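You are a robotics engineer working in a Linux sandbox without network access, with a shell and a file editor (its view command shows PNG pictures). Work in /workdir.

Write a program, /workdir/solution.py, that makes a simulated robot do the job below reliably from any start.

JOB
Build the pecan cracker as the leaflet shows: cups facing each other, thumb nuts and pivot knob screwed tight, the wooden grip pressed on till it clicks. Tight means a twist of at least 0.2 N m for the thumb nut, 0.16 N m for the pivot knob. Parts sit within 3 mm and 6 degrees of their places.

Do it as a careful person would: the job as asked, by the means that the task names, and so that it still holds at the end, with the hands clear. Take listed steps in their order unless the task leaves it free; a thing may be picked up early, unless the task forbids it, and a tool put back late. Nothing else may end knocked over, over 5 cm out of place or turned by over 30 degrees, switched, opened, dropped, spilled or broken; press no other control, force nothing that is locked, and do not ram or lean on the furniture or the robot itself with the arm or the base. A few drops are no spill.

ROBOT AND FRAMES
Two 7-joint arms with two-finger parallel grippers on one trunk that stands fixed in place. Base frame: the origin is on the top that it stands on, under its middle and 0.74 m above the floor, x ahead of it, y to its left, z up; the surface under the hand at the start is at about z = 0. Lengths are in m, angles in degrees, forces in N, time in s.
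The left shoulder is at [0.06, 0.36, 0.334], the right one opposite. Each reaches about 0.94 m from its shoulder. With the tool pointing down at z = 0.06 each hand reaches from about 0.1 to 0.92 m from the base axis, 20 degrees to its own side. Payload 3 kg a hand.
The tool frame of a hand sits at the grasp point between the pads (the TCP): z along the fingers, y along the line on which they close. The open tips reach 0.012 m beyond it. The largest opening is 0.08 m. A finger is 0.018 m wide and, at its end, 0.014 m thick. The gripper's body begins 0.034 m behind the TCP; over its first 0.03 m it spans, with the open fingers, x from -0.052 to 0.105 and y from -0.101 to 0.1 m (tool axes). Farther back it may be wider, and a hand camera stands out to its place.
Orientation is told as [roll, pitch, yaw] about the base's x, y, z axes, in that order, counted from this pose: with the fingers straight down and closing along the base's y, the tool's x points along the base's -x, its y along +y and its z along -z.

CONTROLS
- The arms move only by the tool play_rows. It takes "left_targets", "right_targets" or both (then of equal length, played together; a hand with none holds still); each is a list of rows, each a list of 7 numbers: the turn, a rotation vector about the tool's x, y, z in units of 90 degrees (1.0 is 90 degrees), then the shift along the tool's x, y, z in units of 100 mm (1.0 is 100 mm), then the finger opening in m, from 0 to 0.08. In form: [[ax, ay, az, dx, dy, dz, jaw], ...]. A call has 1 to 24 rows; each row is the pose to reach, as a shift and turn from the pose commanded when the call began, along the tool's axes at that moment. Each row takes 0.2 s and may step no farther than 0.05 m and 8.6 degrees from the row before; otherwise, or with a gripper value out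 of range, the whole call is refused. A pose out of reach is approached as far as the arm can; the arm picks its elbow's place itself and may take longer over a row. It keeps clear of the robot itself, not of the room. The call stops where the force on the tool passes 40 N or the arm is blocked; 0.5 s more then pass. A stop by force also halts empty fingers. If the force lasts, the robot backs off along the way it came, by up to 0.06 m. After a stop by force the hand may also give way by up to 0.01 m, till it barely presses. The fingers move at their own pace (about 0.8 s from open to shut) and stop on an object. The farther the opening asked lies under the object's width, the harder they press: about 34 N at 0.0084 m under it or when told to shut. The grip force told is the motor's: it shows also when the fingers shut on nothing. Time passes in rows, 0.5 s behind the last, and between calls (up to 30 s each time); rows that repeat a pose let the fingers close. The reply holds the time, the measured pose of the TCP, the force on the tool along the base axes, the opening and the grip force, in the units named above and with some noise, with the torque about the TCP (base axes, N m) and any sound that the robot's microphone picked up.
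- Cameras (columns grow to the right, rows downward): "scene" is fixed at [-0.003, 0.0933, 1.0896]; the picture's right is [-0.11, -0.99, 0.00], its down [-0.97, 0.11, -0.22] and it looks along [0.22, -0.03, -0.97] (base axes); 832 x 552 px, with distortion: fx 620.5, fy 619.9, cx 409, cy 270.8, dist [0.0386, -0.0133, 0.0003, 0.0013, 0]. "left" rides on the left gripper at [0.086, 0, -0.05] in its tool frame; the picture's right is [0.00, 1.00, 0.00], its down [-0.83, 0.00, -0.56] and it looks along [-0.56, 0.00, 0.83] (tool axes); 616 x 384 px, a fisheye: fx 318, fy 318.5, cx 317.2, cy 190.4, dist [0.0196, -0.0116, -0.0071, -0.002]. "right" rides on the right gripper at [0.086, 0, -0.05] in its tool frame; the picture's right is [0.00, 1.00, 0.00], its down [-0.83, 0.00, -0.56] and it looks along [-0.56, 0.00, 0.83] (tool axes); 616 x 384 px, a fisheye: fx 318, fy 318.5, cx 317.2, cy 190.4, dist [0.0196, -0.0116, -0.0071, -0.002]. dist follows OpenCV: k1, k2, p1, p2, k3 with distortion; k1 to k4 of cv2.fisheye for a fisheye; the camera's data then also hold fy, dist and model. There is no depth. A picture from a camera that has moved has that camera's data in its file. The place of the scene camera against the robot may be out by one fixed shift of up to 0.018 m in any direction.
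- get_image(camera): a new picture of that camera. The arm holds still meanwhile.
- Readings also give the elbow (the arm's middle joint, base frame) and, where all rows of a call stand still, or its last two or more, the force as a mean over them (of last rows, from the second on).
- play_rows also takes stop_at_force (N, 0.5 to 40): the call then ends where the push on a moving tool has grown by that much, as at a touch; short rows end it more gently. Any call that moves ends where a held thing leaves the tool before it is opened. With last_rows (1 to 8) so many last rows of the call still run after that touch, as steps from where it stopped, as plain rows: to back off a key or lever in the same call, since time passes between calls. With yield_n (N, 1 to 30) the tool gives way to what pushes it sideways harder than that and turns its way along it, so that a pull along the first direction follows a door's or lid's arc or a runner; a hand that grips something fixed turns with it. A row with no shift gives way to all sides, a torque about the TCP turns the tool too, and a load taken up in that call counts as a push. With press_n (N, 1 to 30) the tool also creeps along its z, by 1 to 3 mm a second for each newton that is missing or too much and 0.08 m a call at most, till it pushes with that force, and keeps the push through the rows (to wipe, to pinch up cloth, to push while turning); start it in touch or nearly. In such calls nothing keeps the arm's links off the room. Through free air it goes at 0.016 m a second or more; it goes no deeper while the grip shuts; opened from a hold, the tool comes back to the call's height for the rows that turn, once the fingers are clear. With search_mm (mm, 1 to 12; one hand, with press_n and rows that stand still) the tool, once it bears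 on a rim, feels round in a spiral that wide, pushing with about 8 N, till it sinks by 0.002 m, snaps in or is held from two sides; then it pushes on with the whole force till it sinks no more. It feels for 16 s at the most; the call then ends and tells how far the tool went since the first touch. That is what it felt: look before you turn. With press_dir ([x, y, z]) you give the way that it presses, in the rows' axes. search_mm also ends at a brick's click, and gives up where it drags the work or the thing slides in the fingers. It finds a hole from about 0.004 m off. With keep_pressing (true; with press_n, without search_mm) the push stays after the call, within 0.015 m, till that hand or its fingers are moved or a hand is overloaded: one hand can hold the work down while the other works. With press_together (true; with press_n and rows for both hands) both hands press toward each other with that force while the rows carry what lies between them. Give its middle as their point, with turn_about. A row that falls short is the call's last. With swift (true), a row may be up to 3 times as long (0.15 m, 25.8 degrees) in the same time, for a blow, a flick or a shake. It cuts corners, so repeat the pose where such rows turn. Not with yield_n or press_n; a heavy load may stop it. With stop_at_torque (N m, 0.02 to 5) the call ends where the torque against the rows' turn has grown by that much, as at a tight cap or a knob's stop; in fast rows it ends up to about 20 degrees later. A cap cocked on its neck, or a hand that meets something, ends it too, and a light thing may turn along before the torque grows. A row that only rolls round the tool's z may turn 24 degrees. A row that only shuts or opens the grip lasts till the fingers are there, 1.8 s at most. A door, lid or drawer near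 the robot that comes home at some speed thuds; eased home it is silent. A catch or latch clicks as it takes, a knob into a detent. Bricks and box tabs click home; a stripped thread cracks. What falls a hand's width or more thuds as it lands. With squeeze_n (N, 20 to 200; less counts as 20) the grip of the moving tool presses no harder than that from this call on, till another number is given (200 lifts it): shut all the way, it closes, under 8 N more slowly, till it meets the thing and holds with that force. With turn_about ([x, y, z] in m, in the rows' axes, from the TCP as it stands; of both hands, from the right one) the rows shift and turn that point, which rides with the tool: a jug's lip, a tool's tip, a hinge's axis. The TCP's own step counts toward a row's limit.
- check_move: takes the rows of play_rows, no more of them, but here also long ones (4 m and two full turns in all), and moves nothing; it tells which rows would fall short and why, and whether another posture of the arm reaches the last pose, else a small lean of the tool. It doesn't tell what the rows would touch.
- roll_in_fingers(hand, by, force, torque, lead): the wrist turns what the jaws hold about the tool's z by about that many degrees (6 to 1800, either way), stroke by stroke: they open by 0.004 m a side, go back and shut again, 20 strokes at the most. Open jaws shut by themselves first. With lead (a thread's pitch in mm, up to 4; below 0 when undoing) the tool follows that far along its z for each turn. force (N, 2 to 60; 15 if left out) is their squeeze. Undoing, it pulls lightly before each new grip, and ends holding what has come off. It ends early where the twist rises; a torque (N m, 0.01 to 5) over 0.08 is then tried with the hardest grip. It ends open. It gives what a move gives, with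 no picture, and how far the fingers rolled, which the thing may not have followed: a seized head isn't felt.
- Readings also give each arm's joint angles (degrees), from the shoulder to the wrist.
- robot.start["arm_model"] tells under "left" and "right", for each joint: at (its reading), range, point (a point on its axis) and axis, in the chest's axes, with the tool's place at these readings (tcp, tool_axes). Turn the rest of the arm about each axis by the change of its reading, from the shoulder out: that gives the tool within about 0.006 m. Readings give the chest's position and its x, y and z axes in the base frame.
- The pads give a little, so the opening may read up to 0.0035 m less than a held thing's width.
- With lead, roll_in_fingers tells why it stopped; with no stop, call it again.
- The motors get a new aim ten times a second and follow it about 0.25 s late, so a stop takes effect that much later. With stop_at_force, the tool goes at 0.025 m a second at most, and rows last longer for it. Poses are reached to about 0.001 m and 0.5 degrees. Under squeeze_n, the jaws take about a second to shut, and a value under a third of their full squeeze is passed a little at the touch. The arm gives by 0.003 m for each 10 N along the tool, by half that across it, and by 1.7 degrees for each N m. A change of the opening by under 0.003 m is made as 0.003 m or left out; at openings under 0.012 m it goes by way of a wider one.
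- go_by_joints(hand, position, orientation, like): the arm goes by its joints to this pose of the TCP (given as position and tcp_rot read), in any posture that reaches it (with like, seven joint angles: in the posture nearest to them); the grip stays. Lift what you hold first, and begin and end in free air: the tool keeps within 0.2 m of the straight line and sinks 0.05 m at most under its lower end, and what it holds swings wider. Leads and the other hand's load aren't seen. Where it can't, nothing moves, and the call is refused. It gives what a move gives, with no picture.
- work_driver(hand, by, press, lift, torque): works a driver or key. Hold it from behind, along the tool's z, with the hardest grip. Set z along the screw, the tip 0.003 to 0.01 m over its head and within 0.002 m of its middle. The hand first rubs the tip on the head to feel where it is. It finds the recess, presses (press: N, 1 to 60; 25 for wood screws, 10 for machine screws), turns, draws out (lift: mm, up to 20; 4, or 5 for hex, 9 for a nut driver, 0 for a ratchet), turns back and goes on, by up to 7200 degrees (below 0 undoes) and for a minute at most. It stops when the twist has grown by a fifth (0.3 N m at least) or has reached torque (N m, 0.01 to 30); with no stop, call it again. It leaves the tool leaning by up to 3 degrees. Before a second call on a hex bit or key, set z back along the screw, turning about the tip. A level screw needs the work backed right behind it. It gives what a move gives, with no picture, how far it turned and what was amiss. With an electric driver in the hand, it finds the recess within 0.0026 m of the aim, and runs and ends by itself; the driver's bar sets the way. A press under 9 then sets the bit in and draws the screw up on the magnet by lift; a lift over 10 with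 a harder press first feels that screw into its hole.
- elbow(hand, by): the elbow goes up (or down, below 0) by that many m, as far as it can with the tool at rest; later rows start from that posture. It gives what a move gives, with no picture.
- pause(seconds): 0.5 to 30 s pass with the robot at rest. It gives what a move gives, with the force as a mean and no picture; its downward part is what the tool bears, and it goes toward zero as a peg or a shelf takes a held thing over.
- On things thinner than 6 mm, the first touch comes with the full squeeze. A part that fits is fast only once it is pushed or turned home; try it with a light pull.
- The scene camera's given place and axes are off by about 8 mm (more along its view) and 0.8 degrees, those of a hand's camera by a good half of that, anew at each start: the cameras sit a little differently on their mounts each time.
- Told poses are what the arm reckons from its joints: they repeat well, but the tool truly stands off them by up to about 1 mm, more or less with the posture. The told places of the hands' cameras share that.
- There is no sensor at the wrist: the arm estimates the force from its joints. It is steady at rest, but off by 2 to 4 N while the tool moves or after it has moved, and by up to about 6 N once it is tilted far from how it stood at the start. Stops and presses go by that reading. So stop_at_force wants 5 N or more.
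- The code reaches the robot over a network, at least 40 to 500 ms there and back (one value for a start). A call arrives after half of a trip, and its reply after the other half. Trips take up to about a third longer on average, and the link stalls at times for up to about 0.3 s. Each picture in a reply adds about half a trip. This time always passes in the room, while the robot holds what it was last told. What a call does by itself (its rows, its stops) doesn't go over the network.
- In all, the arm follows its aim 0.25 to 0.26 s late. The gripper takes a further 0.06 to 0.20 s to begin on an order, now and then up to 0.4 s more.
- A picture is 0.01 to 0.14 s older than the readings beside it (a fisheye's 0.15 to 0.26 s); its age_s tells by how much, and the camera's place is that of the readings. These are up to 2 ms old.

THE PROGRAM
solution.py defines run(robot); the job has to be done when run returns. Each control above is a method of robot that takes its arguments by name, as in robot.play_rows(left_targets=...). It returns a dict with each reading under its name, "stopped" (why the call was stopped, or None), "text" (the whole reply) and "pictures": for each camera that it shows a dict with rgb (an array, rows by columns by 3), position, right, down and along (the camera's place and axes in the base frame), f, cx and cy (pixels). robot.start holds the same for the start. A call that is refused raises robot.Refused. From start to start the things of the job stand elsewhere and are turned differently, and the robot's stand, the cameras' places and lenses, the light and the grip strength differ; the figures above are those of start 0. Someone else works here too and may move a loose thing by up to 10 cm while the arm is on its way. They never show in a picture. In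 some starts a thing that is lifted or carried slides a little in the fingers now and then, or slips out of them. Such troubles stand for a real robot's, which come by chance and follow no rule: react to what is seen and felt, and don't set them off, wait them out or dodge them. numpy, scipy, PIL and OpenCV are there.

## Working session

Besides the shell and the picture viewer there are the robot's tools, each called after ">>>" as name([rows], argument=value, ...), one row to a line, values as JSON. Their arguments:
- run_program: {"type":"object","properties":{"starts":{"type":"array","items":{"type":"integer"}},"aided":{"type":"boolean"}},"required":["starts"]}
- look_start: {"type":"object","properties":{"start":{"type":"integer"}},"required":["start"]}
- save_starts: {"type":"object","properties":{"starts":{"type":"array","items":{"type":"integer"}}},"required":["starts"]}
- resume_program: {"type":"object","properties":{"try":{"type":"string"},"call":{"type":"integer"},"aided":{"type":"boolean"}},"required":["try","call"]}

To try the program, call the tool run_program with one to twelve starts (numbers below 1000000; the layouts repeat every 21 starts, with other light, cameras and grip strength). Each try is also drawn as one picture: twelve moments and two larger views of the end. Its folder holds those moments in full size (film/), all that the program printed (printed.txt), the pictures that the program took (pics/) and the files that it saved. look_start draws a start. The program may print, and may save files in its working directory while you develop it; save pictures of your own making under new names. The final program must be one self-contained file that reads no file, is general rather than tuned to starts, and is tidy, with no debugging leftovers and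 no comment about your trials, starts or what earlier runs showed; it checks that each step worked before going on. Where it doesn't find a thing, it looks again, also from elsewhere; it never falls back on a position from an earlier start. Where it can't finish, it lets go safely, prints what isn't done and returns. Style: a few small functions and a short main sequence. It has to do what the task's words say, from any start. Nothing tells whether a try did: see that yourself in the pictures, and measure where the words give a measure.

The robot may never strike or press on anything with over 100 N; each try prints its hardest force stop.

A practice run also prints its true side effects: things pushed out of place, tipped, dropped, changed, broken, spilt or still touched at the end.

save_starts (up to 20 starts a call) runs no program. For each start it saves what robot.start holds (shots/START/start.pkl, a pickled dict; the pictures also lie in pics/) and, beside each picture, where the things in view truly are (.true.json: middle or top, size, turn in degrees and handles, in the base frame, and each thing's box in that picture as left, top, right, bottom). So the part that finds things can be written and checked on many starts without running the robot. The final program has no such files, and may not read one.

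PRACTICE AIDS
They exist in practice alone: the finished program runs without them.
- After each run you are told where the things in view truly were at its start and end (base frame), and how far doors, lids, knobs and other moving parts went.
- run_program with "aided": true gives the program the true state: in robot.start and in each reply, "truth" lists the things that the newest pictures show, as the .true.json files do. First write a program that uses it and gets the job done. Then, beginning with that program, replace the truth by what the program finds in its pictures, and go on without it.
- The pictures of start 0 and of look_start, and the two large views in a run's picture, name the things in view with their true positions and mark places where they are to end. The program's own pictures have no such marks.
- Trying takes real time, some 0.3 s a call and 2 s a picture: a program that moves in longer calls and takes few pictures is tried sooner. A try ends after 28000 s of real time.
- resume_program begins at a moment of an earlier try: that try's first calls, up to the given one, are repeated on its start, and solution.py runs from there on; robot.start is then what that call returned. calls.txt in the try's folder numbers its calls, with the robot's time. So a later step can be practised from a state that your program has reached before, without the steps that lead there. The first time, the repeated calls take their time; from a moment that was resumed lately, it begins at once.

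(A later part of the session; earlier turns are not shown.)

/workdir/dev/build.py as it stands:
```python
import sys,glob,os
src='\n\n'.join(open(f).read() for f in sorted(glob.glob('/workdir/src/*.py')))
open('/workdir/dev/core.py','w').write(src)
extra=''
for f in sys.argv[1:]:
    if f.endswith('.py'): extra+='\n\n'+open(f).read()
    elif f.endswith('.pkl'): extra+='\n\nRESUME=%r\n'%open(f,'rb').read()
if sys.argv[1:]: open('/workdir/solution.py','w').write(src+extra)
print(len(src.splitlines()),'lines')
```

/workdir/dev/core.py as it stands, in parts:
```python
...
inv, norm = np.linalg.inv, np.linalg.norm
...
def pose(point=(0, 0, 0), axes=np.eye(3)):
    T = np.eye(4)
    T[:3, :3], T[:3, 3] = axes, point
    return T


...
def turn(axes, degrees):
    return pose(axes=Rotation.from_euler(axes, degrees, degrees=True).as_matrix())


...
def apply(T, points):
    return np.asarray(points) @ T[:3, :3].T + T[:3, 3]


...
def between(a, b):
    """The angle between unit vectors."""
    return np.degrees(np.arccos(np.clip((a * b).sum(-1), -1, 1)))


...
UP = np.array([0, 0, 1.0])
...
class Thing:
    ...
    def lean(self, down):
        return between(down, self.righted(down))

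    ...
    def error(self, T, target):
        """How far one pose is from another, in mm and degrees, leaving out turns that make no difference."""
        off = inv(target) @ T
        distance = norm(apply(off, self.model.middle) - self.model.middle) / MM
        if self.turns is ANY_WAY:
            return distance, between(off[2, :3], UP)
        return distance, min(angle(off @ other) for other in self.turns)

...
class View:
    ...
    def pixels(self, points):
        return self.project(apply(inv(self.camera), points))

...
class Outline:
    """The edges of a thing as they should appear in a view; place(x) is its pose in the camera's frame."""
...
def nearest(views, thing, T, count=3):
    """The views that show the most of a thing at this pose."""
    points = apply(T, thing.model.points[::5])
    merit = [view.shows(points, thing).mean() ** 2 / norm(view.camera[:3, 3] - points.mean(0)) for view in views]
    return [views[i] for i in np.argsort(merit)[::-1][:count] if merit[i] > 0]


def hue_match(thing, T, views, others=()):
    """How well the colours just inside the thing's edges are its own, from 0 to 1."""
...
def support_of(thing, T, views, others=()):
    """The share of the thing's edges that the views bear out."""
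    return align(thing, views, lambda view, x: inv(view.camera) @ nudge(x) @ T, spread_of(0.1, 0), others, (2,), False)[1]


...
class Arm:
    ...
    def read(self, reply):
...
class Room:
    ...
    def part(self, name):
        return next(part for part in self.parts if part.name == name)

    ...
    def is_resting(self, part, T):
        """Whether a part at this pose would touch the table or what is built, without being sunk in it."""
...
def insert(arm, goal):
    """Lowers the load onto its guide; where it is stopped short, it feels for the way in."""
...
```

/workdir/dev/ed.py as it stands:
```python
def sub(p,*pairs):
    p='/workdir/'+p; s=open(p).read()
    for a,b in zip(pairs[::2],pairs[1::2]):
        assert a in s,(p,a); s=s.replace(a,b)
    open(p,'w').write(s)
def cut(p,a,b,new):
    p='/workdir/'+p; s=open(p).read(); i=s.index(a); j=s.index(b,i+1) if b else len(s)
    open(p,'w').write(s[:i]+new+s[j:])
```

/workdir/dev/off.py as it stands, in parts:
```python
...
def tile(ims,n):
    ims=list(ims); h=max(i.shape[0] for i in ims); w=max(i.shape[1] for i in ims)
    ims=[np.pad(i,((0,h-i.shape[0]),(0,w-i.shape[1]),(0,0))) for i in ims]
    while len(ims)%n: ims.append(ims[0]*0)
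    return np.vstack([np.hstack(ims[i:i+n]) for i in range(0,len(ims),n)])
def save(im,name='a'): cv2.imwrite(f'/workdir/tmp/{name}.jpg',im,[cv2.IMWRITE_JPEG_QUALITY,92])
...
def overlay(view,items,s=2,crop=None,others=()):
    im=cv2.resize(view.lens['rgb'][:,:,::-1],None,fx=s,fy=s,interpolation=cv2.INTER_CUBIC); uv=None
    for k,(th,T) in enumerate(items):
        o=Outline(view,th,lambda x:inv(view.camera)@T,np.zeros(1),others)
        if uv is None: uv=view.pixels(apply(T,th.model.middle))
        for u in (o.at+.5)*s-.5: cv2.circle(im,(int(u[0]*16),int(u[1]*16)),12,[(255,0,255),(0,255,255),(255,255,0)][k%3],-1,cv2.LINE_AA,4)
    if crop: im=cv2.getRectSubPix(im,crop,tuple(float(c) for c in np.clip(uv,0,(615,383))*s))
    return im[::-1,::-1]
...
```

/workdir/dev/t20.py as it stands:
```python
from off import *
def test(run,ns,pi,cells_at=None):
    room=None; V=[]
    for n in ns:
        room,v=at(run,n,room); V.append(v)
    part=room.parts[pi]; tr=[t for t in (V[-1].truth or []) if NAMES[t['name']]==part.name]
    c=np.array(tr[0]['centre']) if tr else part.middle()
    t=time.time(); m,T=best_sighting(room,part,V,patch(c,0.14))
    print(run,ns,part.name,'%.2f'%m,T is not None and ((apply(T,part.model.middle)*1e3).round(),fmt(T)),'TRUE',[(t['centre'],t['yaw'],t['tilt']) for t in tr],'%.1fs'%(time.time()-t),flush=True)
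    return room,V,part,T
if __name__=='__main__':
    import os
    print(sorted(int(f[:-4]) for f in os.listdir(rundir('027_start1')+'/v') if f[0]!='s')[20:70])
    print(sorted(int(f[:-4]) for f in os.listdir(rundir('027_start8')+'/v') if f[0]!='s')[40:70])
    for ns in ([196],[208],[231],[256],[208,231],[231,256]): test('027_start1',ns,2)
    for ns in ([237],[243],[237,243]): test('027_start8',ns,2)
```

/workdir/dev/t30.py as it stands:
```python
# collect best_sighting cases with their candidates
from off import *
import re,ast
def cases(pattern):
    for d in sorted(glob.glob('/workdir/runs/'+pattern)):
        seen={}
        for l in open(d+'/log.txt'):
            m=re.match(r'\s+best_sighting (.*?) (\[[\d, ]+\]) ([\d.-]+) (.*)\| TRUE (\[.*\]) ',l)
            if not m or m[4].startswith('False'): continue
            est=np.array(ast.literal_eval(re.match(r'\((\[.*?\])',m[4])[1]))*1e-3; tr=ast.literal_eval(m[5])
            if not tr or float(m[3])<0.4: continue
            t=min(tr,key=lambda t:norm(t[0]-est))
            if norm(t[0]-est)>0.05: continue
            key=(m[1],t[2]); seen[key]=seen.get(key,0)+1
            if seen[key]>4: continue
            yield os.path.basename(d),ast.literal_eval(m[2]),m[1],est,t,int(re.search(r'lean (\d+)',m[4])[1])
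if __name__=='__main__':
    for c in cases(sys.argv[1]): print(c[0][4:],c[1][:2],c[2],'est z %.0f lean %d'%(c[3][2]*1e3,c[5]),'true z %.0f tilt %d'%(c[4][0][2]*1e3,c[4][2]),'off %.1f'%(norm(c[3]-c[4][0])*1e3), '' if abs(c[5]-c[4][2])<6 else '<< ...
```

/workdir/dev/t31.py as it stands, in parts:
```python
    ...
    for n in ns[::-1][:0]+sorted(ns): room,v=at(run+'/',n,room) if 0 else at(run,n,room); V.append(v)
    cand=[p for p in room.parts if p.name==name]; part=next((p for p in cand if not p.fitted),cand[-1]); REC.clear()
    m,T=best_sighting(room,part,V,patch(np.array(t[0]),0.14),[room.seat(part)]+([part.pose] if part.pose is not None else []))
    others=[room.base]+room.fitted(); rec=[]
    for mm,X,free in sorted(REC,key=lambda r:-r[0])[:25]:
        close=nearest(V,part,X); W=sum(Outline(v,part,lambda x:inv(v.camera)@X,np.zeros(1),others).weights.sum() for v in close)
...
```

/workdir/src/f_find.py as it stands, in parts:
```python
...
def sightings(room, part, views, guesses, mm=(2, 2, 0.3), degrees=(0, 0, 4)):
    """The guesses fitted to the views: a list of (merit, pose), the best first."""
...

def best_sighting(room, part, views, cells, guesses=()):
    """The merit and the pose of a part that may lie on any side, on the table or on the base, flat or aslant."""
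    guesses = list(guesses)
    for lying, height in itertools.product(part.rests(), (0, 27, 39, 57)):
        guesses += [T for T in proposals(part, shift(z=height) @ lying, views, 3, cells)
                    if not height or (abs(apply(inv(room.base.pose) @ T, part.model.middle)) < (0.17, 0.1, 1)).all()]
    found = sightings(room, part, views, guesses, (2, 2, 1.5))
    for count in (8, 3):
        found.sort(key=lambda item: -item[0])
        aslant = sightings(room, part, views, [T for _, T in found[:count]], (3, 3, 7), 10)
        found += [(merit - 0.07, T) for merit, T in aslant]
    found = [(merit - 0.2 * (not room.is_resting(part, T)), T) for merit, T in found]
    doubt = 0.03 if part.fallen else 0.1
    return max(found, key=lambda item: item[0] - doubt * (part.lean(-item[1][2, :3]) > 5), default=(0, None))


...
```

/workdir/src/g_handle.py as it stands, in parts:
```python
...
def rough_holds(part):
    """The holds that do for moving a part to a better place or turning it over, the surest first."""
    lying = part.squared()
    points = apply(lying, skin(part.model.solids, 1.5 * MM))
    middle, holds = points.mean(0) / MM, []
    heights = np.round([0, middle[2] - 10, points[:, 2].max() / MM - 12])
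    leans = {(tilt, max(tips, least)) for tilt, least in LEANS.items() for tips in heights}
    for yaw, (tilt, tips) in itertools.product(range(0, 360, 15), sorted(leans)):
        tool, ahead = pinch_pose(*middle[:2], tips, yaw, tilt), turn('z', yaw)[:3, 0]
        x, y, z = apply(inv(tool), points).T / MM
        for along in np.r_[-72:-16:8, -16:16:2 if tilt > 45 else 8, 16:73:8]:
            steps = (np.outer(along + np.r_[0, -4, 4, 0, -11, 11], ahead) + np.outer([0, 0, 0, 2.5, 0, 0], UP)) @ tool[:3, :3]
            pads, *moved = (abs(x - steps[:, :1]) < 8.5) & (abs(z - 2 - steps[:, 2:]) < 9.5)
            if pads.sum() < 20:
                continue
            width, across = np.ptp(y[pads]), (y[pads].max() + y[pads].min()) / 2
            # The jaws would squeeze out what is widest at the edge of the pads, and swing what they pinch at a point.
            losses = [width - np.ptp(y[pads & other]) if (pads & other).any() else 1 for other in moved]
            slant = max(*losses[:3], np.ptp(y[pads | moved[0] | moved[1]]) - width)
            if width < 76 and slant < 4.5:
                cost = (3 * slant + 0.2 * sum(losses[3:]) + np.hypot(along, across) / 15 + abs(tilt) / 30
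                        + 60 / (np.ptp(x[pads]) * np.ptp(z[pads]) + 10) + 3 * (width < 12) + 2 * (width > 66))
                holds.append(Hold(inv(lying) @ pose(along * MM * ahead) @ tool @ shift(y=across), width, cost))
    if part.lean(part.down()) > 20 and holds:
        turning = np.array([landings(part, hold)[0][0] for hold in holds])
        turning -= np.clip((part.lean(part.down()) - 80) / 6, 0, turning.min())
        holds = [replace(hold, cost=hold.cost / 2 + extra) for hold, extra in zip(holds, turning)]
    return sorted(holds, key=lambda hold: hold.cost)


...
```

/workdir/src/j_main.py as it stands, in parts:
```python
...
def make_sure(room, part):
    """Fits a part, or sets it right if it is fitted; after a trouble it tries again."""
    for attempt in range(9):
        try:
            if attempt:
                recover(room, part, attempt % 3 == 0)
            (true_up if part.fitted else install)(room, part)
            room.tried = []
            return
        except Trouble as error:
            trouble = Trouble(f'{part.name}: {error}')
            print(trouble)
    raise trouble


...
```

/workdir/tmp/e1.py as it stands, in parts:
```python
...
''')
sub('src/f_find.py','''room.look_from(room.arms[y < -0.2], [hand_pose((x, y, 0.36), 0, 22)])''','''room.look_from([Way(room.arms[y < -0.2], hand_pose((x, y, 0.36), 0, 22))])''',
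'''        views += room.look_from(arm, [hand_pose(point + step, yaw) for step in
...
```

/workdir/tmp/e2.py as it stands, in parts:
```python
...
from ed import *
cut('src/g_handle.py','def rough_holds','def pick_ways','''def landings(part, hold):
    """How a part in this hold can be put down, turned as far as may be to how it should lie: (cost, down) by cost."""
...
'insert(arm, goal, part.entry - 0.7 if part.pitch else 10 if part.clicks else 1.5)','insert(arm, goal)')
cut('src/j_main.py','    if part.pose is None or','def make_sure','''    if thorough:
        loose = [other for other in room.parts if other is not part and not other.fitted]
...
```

```bash
cd /workdir; grep -n "@@ DROP\|left the tool\|best_sighting\|^# .* \(pick\|set_aside\|drag\|aim\)\|TROUBLE in install" runs/030_start44/log.txt | cut -c1-230 | head -14; echo; sed -n '/install shell guard/,$p' runs/030_start43/log.txt | grep  "@@ DROP\|left the tool\|best_sighting\|rough_ways\|TROUBLE in install" | cut -c1-200 | head -24
```

```text
87:# 82 pick shell pan
103:@@ DROP shell pan [162. 145.  82.]
108:!! TROUBLE in install shell pan : it slipped out of the fingers
119:   best_sighting shell pan [106, 109] 0.76 ([143.0, 147.0, 6.0], 'lean 180', array([-0.,  0., -1.])) | TRUE [([0.142, 0.148, 0.006], 81.0, 0)] 4.7s
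123:# 109 pick shell pan
138:# 123 set_aside right
144:    > 127 242s r go_by_joints   @ [ 571.  -197.6  196.2] [16.0, 63.6, -46.4] w2.5 F [-0.4, -2.0, -0.1] T -0.05 [-20, 28, 22, 113, 47, 81, 33] heard: thud | stopped (right hand): the held thing left the tool; the commanded pose
146:!! TROUBLE in install shell pan : it slipped out of the fingers
160:   best_sighting shell pan [133, 138] 0.28 ([554.0, -66.0, 5.0], 'lean 0', array([0., 0., 1.])) | TRUE [([0.66, -0.046, 0.009], 118.0, 0)] 4.5s
166:   best_sighting shell pan [142, 145] 0.58 ([509.0, -13.0, 32.0], 'lean 79', array([-0.97,  0.13,  0.19])) | TRUE [([0.66, -0.046, 0.009], 118.0, 0)] 8.4s
175:   best_sighting shell pan [150, 154, 142, 145] 0.46 ([596.0, -106.0, 31.0], 'lean 101', array([-0.97,  0.15, -0.2 ])) | TRUE [([0.66, -0.046, 0.009], 118.0, 0)] 5.3s
184:   best_sighting shell pan [158, 164, 150, 154, 142, 145] 0.46 ([662.0, -45.0, 5.0], 'lean 0', array([-0.,  0.,  1.])) | TRUE [([0.66, -0.046, 0.009], 118.0, 0)] 6.0s
200:   best_sighting shell pan [172, 181, 158, 164, 150, 154, 142, 145] 0.38 ([662.0, -45.0, 8.0], 'lean 0', array([-0., -0.,  1.])) | TRUE [([0.66, -0.046, 0.009], 118.0, 0)] 6.0s
217:   best_sighting shell pan [142, 145, 189, 195, 200] 0.52 ([509.0, -14.0, 29.0], 'lean 103', array([-0.97, -0.03, -0.23])) | TRUE [([0.66, -0.046, 0.009], 118.0, 0)] 26.8s

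   rough_ways shell guard 38 [('l', 2.2, 59), ('l', 2.8, 31), ('l', 2.9, 32)] 5.0s
@@ DROP shell guard [379. 480. 142.]
!! TROUBLE in install shell guard : it slipped out of the fingers
   best_sighting shell guard [1279, 1282] 0.25 ([336.0, 355.0, 28.0], 'lean 0', array([0., 0., 1.])) | TRUE [([0.337, 0.338, 0.025], -83.0, 136)] 5.6s
   best_sighting shell guard [1286, 1289] 0.28 ([338.0, 338.0, 28.0], 'lean 180', array([-0., -0., -1.])) | TRUE [([0.337, 0.338, 0.025], -83.0, 136)] 10.8s
   best_sighting shell guard [1286, 1289, 1293, 1297, 1300] 0.58 ([337.0, 337.0, 25.0], 'lean 137', array([-0.68, -0.  , -0.73])) | TRUE [([0.337, 0.338, 0.025], -83.0, 136)] 24.9s
   best_sighting shell guard [1303, 1306, 1286, 1289, 1293, 1297, 1300] 0.62 ([338.0, 338.0, 24.0], 'lean 137', array([-0.68, -0.  , -0.73])) | TRUE [([0.337, 0.338, 0.025], -83.0, 136)] 10.3s
   rough_ways shell guard 32 [('l', 6.3, 23), ('l', 6.5, 23), ('l', 6.5, 23)] 4.4s
!! TROUBLE in install shell guard : it slipped out of the fingers
   best_sighting shell guard [1325, 1328] 0.69 ([338.0, 344.0, 24.0], 'lean 137', array([-0.68, -0.  , -0.73])) | TRUE [([0.338, 0.344, 0.025], -99.0, 136)] 8.1s
   rough_ways shell guard 68 [('l', 6.3, 23), ('l', 7.7, 23), ('l', 7.9, 14)] 6.1s
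!! TROUBLE in install shell guard : it slipped out of the fingers
   best_sighting shell guard [1395, 1399] 0.67 ([339.0, 343.0, 24.0], 'lean 137', array([-0.68, -0.  , -0.74])) | TRUE [([0.338, 0.344, 0.025], -113.0, 136)] 8.3s
   rough_ways shell guard 56 [('l', 6.8, 23), ('l', 7.2, 23), ('l', 7.3, 22)] 4.8s
!! TROUBLE in install shell guard : it slipped out of the fingers
   best_sighting shell guard [1418, 1421] 0.65 ([340.0, 348.0, 24.0], 'lean 137', array([-0.68, -0.  , -0.74])) | TRUE [([0.339, 0.348, 0.025], -98.0, 136)] 8.8s
   rough_ways shell guard 70 [('l', 9.6, 23), ('l', 9.7, 23), ('l', 9.7, 22)] 6.7s
   best_sighting shell guard [1442, 1452] 0.26 ([346.0, 346.0, 28.0], 'lean 180', array([-0.,  0., -1.])) | TRUE [([0.345, 0.342, 0.025], -99.0, 136)] 6.2s
   best_sighting shell guard [1456, 1459] 0.34 ([347.0, 343.0, 32.0], 'lean 168', array([-0.03, -0.21, -0.98])) | TRUE [([0.345, 0.342, 0.025], -99.0, 136)] 9.9s
   best_sighting shell guard [1463, 1467, 1456, 1459] 0.57 ([346.0, 342.0, 24.0], 'lean 137', array([ 0.68,  0.01, -0.73])) | TRUE [([0.345, 0.342, 0.025], -99.0, 136)] 9.8s
   rough_ways shell guard 74 [('l', 8.9, 23), ('l', 9.0, 23), ('l', 9.1, 22)] 6.1s
!! TROUBLE in install shell guard : it slipped out of the fingers
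   best_sighting shell guard [1487, 1492] 0.66 ([350.0, 348.0, 24.0], 'lean 137', array([ 0.68,  0.01, -0.73])) | TRUE [([0.349, 0.349, 0.025], -115.0, 136)] 7.1s
   rough_ways shell guard 150 [('l', 7.8, 23), ('l', 9.4, 14), ('l', 9.8, 23)] 9.4s
```

```bash
cd /workdir; export OPENBLAS_NUM_THREADS=1; python3 - <<'E'
import sys; sys.path.insert(0,'dev')
from ed import *
sub('src/g_handle.py',"if width < 76 and slant < 4.5:","if 6.5 < width < 76 and slant < 4.5:")
sub('src/j_main.py',"range(9)","range(12)")
sub('src/f_find.py',"""    found = [(merit - 0.2 * (not room.is_resting(part, T)), T) for merit, T in found]
    doubt = 0.03 if part.fallen else 0.1
    return max(found, key=lambda item: item[0] - doubt * (part.lean(-item[1][2, :3]) > 5), default=(0, None))
""","""    return likeliest(part, views, [(merit - 0.2 * (not room.is_resting(part, T)), T) for merit, T in found])
""","def best_sighting(",'''def likeliest(part, views, found):
    """Of the sightings at the best place, the one that accounts for the most edges; in doubt it has not toppled."""
    top, best = max(found, key=lambda item: item[0], default=(0, None))
    if top <= 0:
        return 0, None
    close = nearest(views, part, best)

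    def evidence(item):
        merit, T = item
        if merit < top - 0.2 or part.error(T, best)[0] > 20:
            return -np.inf
        edges = sum(Outline(view, part, lambda x: inv(view.camera) @ T, np.zeros(1), ()).weights.sum() for view in close)
        return edges * (merit - top / 2 - (0.03 if part.fallen else 0.1) * (part.lean(-T[2, :3]) > 5))

    return max(found, key=evidence)


def best_sighting(''')
sub('dev/t31.py',"part=next((p for p in cand if not p.fitted),cand[-1]);","part=next((p for p in cand if not p.fitted),cand[-1]); part.fallen=True;")
sub('dev/t31.py',"    for mm,X,free in sorted(REC,key=lambda r:-r[0])[:25]:","    for mm,X,free in []:")
sub('dev/t30.py',"if seen[key]>4: continue","if seen[key]>2: continue")
E
python3 dev/build.py; grep -B3 "passed its limit" runs/030_start50/log.txt | grep -v "^    look" | cut -c1-220;  grep -B4 "TROUBLE in pick.*met something" runs/030_start46/log.txt | grep -v "^    look" | cut -c1-200; cd dev; (python3 t31.py 0 '030*' > ../tmp/d1.txt 2>&1 &  python3 t31.py 1 '030*' > ../tmp/d2.txt 2>&1; wait); python3 t30.py '030*' | wc -l;  cat ../tmp/d1.txt ../tmp/d2.txt
```

```text
1862 lines
    > 273 455s l play_rows 1x[-0.4  0.3  0.4] {'stop_at_force': 8} @ [ 335.5 -174.6   93. ] [-0.6, -0.1, 178.4] w29.8 F [-2.1, 1.3, -2.5] T 0.03  
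    > 274 456s l play_rows 1x[0.6 0.1 0.3] {'stop_at_force': 8} @ [ 336.5 -174.4   92.4] [-0.1, -0.3, 179.0] w29.8 F [-2.3, 1.0, -2.3] T -0.09  
# 274 insert left
    > 275 459s l play_rows 12x[ 0.1  0.  22.7] {'stop_at_force': 8} @ [ 336.  -173.9   71.2] [-0.1, -0.3, 179.0] w29.8 F [-3.2, 0.8, -0.6] T 0.04 [59, 32, 3, 115, -3, 33, -116] stopped in row 12 (left hand): the force on
   fit shell pan [89] (4, 4, 0.5) -> 0.85 moved [-0.1  0.4 -0.5] [0.  0.  0.1]
    > 90 160s r play_rows 3x[-0.3  0.1  8.8] {'stop_at_force': 8} @ [410.3 240.8  74.7] [-0.1, -0.3, 161.8] w68.0 F [2.7, -0.1, 0.2] T -0.16  
    > 91 164s r play_rows 15x[ 0.2 -0.3 56.6] {'stop_at_force': 8} @ [411.1 241.8  23.5] [0.3, 0.1, 161.8] w68.0 F [0.4, -0.5, 2.3] T -0.07 [57, 51, 3, 88, -4, 41, -100] stopped in row 15 (right hand)
!! TROUBLE in pick shell pan : the hand met something
75
start43 [902, 905] pivot knob 0.70 off 2.4 tilt 0 true 180
start44 [158, 164] shell pan 0.46 off 4.9 tilt 0 true 0
start59 [181, 190] anvil 0.59 off 1.1 tilt 180 true 0
start59 [1187, 1190] grip 0.11 off 45.5 tilt 90 true 0
start60 [1291, 1297] pivot knob 0.47 off 46.3 tilt 0 true 130
start44 [106, 109] shell pan 0.76 off 1.4 tilt 180 true 0
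start59 [1093, 1096] toggle link 0.80 off 0.6 tilt 13 true 0
```

```bash
cd /workdir/dev; export OPENBLAS_NUM_THREADS=1; cat > t34.py <<'E'
from off import *
_l=core.likeliest; ims=[]
def likeliest(part,views,found):
    r=_l(part,views,found); seen=[]; close=nearest(views,part,r[1]); k=0
    for m,T in sorted(found,key=lambda i:-i[0]):
        key=round(between(T[2,:3],UP)/45)
        if key in seen or part.error(T,r[1])[0]>20: continue
        seen.append(key); k+=1
        if k>2: break
        print('   m %.2f sup %.2f hue %.2f W %.0f tilt %.0f'%(m,support_of(part,T,close),hue_match(part,T,close),sum(Outline(v,part,lambda x:inv(v.camera)@T,np.zeros(1),()).weights.sum() for v in close),between(T[2,:3],UP)),(apply(T,part.model.middle)*1e3).round(1))
        ims.append(overlay(close[0],[(part,T)],3,(400,300)))
    ims.append(overlay(close[0],[(part,r[1])],3,(400,300))*0+cv2.getRectSubPix(cv2.resize(close[0].lens['rgb'][:,:,::-1],None,fx=3,fy=3,interpolation=cv2.INTER_CUBIC),(400,300),tuple(float(c)*3 for c in close[0].pixels(apply(r[1],part.model.middle))))[::-1,::-1])
    return r
core.likeliest=likeliest
from t20 import test
for run,ns,pi in (('030_start44',[106,109],0),('030_start43',[902,905],9),('030_start59',[181,190],1)): test(run,ns,pi)
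save(tile(ims,3))
E
python3 t34.py | cut -c1-200
```

```text
   m 0.76 sup 0.76 hue 1.00 W 1458 tilt 180 [143.1 147.1   6. ]
   m 0.55 sup 0.75 hue 1.00 W 2016 tilt 0 [141.4 147.8   3.4]
030_start44 [106, 109] shell pan 0.76 (array([143., 147.,   6.]), '[143.1 147.1  11.7] [180.    0.   81.3]') TRUE [([0.142, 0.148, 0.006], 81.0, 0)] 4.5s
   m 0.56 sup 0.58 hue 0.93 W 139 tilt 0 [ 20.7 126.1   7.2]
   m 0.52 sup 0.59 hue 1.00 W 197 tilt 165 [ 17.6 125.7  10.8]
030_start43 [902, 905] pivot knob 0.56 (array([ 21., 126.,   7.]), '[ 20.7 126.1  -0.3] [-0.   0.  11.7]') TRUE [([0.012, 0.126, 0.008], -172.0, 180)] 1.1s
   m 0.59 sup 0.59 hue 1.00 W 714 tilt 180 [186.4 277.9  15.5]
   m 0.47 sup 0.66 hue 0.51 W 601 tilt 0 [188.4 284.7  15.5]
030_start59 [181, 190] anvil 0.59 (array([186., 278.,  15.]), '[190.8 280.3  31.5] [ 180.     0.  -150.9]') TRUE [([0.186, 0.277, 0.016], -151.0, 0)] 5.2s
```

View /workdir/tmp/a.jpg

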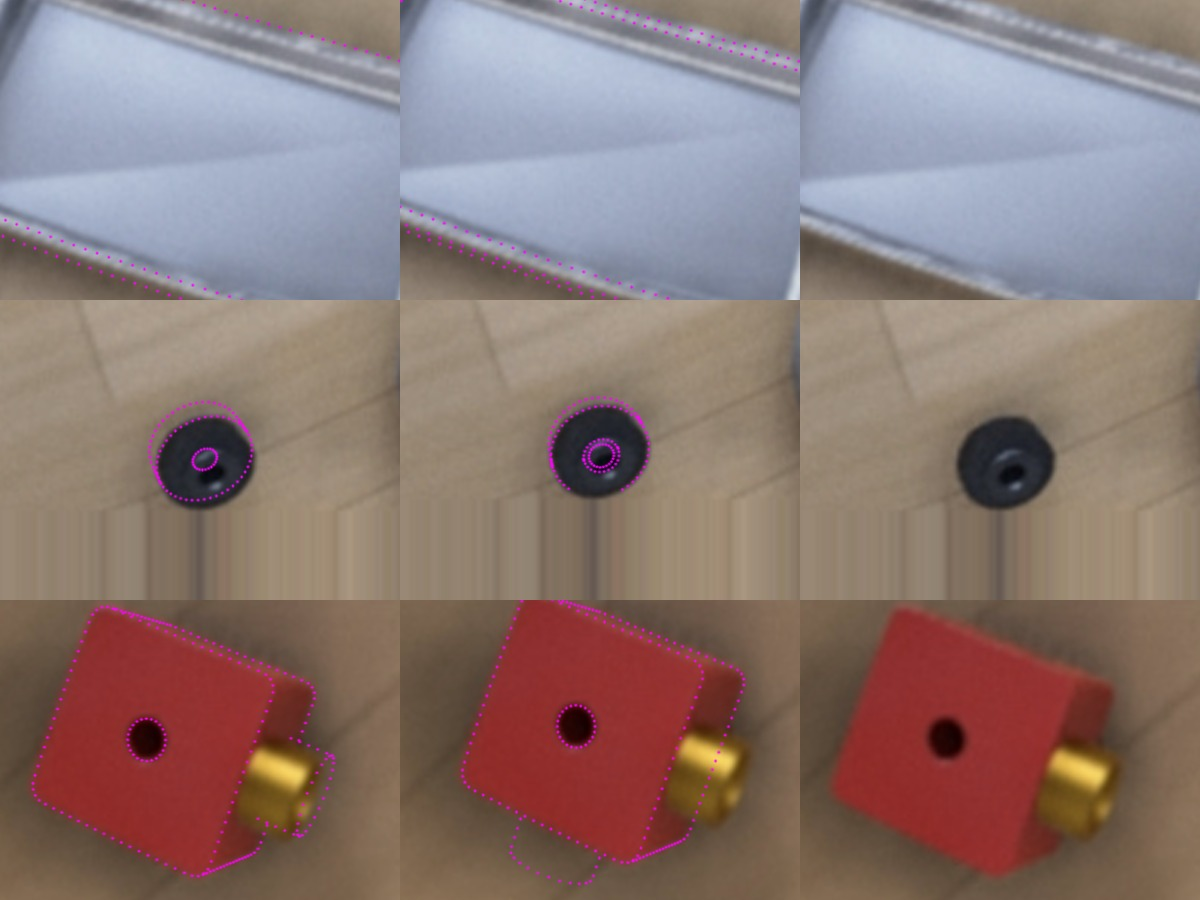

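```bash
cd /workdir; export OPENBLAS_NUM_THREADS=1; python3 - <<'E'
import sys; sys.path.insert(0,'dev')
from ed import *
sub('src/f_find.py',"views, 3, cells)","views, 3 if height else 4, cells)",
"""    found = sightings(room, part, views, guesses, (2, 2, 1.5))
""","""    found, middle = sightings(room, part, views, guesses, (2, 2, 0.5)), pose(part.model.middle)
    found += sightings(room, part, views, [T @ middle @ turn('x', 180) @ inv(middle) for _, T in found[:2]], (2, 2, 0.5))
""")
E
python3 dev/build.py; cd dev; for r in '030*' '028*'; do (python3 t31.py 0 $r > ../tmp/d1.txt 2>&1 &  python3 t31.py 1 $r > ../tmp/d2.txt 2>&1; wait); cat ../tmp/d1.txt ../tmp/d2.txt; echo; done
```

```text
1863 lines
start43 [902, 905] pivot knob 0.70 off 2.4 tilt 0 true 180
start43 [1303, 1306] shell guard 0.26 off 10.8 tilt 90 true 136
start44 [158, 164] shell pan 0.45 off 4.3 tilt 0 true 0
start59 [1187, 1190] grip 0.10 off 45.5 tilt 90 true 0
start60 [1291, 1297] pivot knob 0.44 off 45.8 tilt 180 true 130
start59 [1093, 1096] toggle link 0.77 off 3.1 tilt 14 true 0
start60 [1424, 1428] pivot knob 0.30 off 3.4 tilt 101 true 130

start20 [754, 757] ram 0.42 off 8.6 tilt 79 true 48
start4 [351, 355] thumb nut 0.11 off 100.4 tilt 0 true 0
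start20 [748, 751] ram 0.27 off 1.9 tilt 0 true 48
start4 [691, 694] thumb nut 0.14 off 142.7 tilt 0 true 0
```

```bash
cd /workdir; export OPENBLAS_NUM_THREADS=1; python3 - <<'E'
import sys; sys.path.insert(0,'dev')
from ed import *
cut('src/f_find.py',"    for count in (8, 3):","    return likeliest","""    for count, degrees, doubt in ((4, (0, 0, 4), 0.03), (8, 10, 0.07), (3, 10, 0.07)):
        found.sort(key=lambda item: -item[0])
        freer = sightings(room, part, views, [T for _, T in found[:count]], (3, 3, 7), degrees)
        found += [(merit - doubt, T) for merit, T in freer]
""")
E
python3 dev/build.py; cd dev; for r in '030*'; do (python3 t31.py 0 $r > ../tmp/d1.txt 2>&1 &  python3 t31.py 1 $r > ../tmp/d2.txt 2>&1; wait); cat ../tmp/d1.txt ../tmp/d2.txt; echo; done
```

```text
1863 lines
start43 [902, 905] pivot knob 0.70 off 2.4 tilt 0 true 180
start43 [1303, 1306] shell guard 0.26 off 10.8 tilt 90 true 136
start59 [1187, 1190] grip 0.10 off 45.5 tilt 90 true 0
start60 [1291, 1297] pivot knob 0.44 off 45.8 tilt 180 true 130
start59 [1093, 1096] toggle link 0.77 off 3.1 tilt 14 true 0
start60 [1424, 1428] pivot knob 0.30 off 3.4 tilt 101 true 130
```

```bash
cd /workdir/dev; export OPENBLAS_NUM_THREADS=1; (python3 t23.py 12 > ../tmp/d1.txt 2>&1 &  python3 t23.py 2 4 > ../tmp/d2.txt 2>&1; wait); cat ../tmp/d1.txt ../tmp/d2.txt | cut -c1-220; cd ..; python3 -m pyflakes dev/core.py 2>&1 | head; awk 'length>125' dev/core.py | wc -l; awk '{ if (length>m) m=length } END {print m}' dev/core.py
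```

```text
shell guard [-0. -0.  1.] (lean 180->180) [r2.2 w41 t-25>t78 1.6 fall-0] (lean 77->90) [l1.1 w41 t-25>t65 3.2 fall-0] (lean 0->0) OK 0.8 11s
shell guard [ 1. -0. -0.] (lean 90->90) [r2.2 w14 t-15>t75 4.2 fall-0] (lean 0->0) OK 0.8 8s
shell guard [-0.  1. -0.] (lean 90->90) [r1.0 w41 t-25>t65 3.4 fall-0] (lean 0->0) OK 0.8 6s
ram [-0. -0.  1.] (lean 180->169) [r0.9 w18 t-25>t69 1.5 fall0] (lean 75->0) OK 1.4 5s
ram [ 1. -0. -0.] (lean 90->90) [l1.9 w18 t57>t-33 1.5 fall7] (lean 0->0) OK 1.4 4s
ram [-0.  1. -0.] (lean 90->90) [r6.2 w8 t-15>t54 0.5 fall0] (lean 21->0) OK 1.1 5s
ram [-1. -0. -0.] (lean 90->90) [l1.5 w18 t57>t-33 1.6 fall7] (lean 0->0) OK 1.1 3s
ram [-0. -1. -0.] (lean 90->90) [r5.7 w8 t-15>t54 0.5 fall-0] (lean 21->0) OK 1.0 5s
thumb nut [-0. -0.  1.] (lean 180->180) [l3.4 w26 t50>t-30 0.5 fall-0] (lean 100->90) [r3.7 w25 t-25>t51 0.8 fall0] (lean 14->0) OK 2.1 16s
thumb nut [ 1. -0. -0.] (lean 90->90) [r3.7 w25 t-25>t51 0.8 fall-0] (lean 14->0) OK 2.0 10s
python3.13: No module named pyflakes
4
127
```

```bash
cd /workdir; python3 dev/build.py final; cmp solution.py dev/core.py && echo same; python3 - <<'E'
import ast,re,collections
src=open('/workdir/solution.py').read(); t=ast.parse(src)
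names=[n.name for n in ast.walk(t) if isinstance(n,(ast.FunctionDef,ast.ClassDef))]+[x.id for n in t.body if isinstance(n,ast.Assign) for g in n.targets for x in ast.walk(g) if isinstance(x,ast.Name)]
print('unused:',[n for n in names if len(re.findall(r'\b%s\b'%n,src))<2])
print([l.strip()[:60] for l in src.splitlines() if re.search(r'\bopen\(|truth|pickle|TODO|debug|trial|print\(',l)])
E
cp solution.py tmp/final_v1.py
```

```text
1863 lines
same
unused: ['run']
['print(trouble)', "print(f'The {arm.side} hand stays where it is: {trouble}.')", "print(f'Stopped at {trouble}. Not fitted:', ', '.join(part.n"]
```

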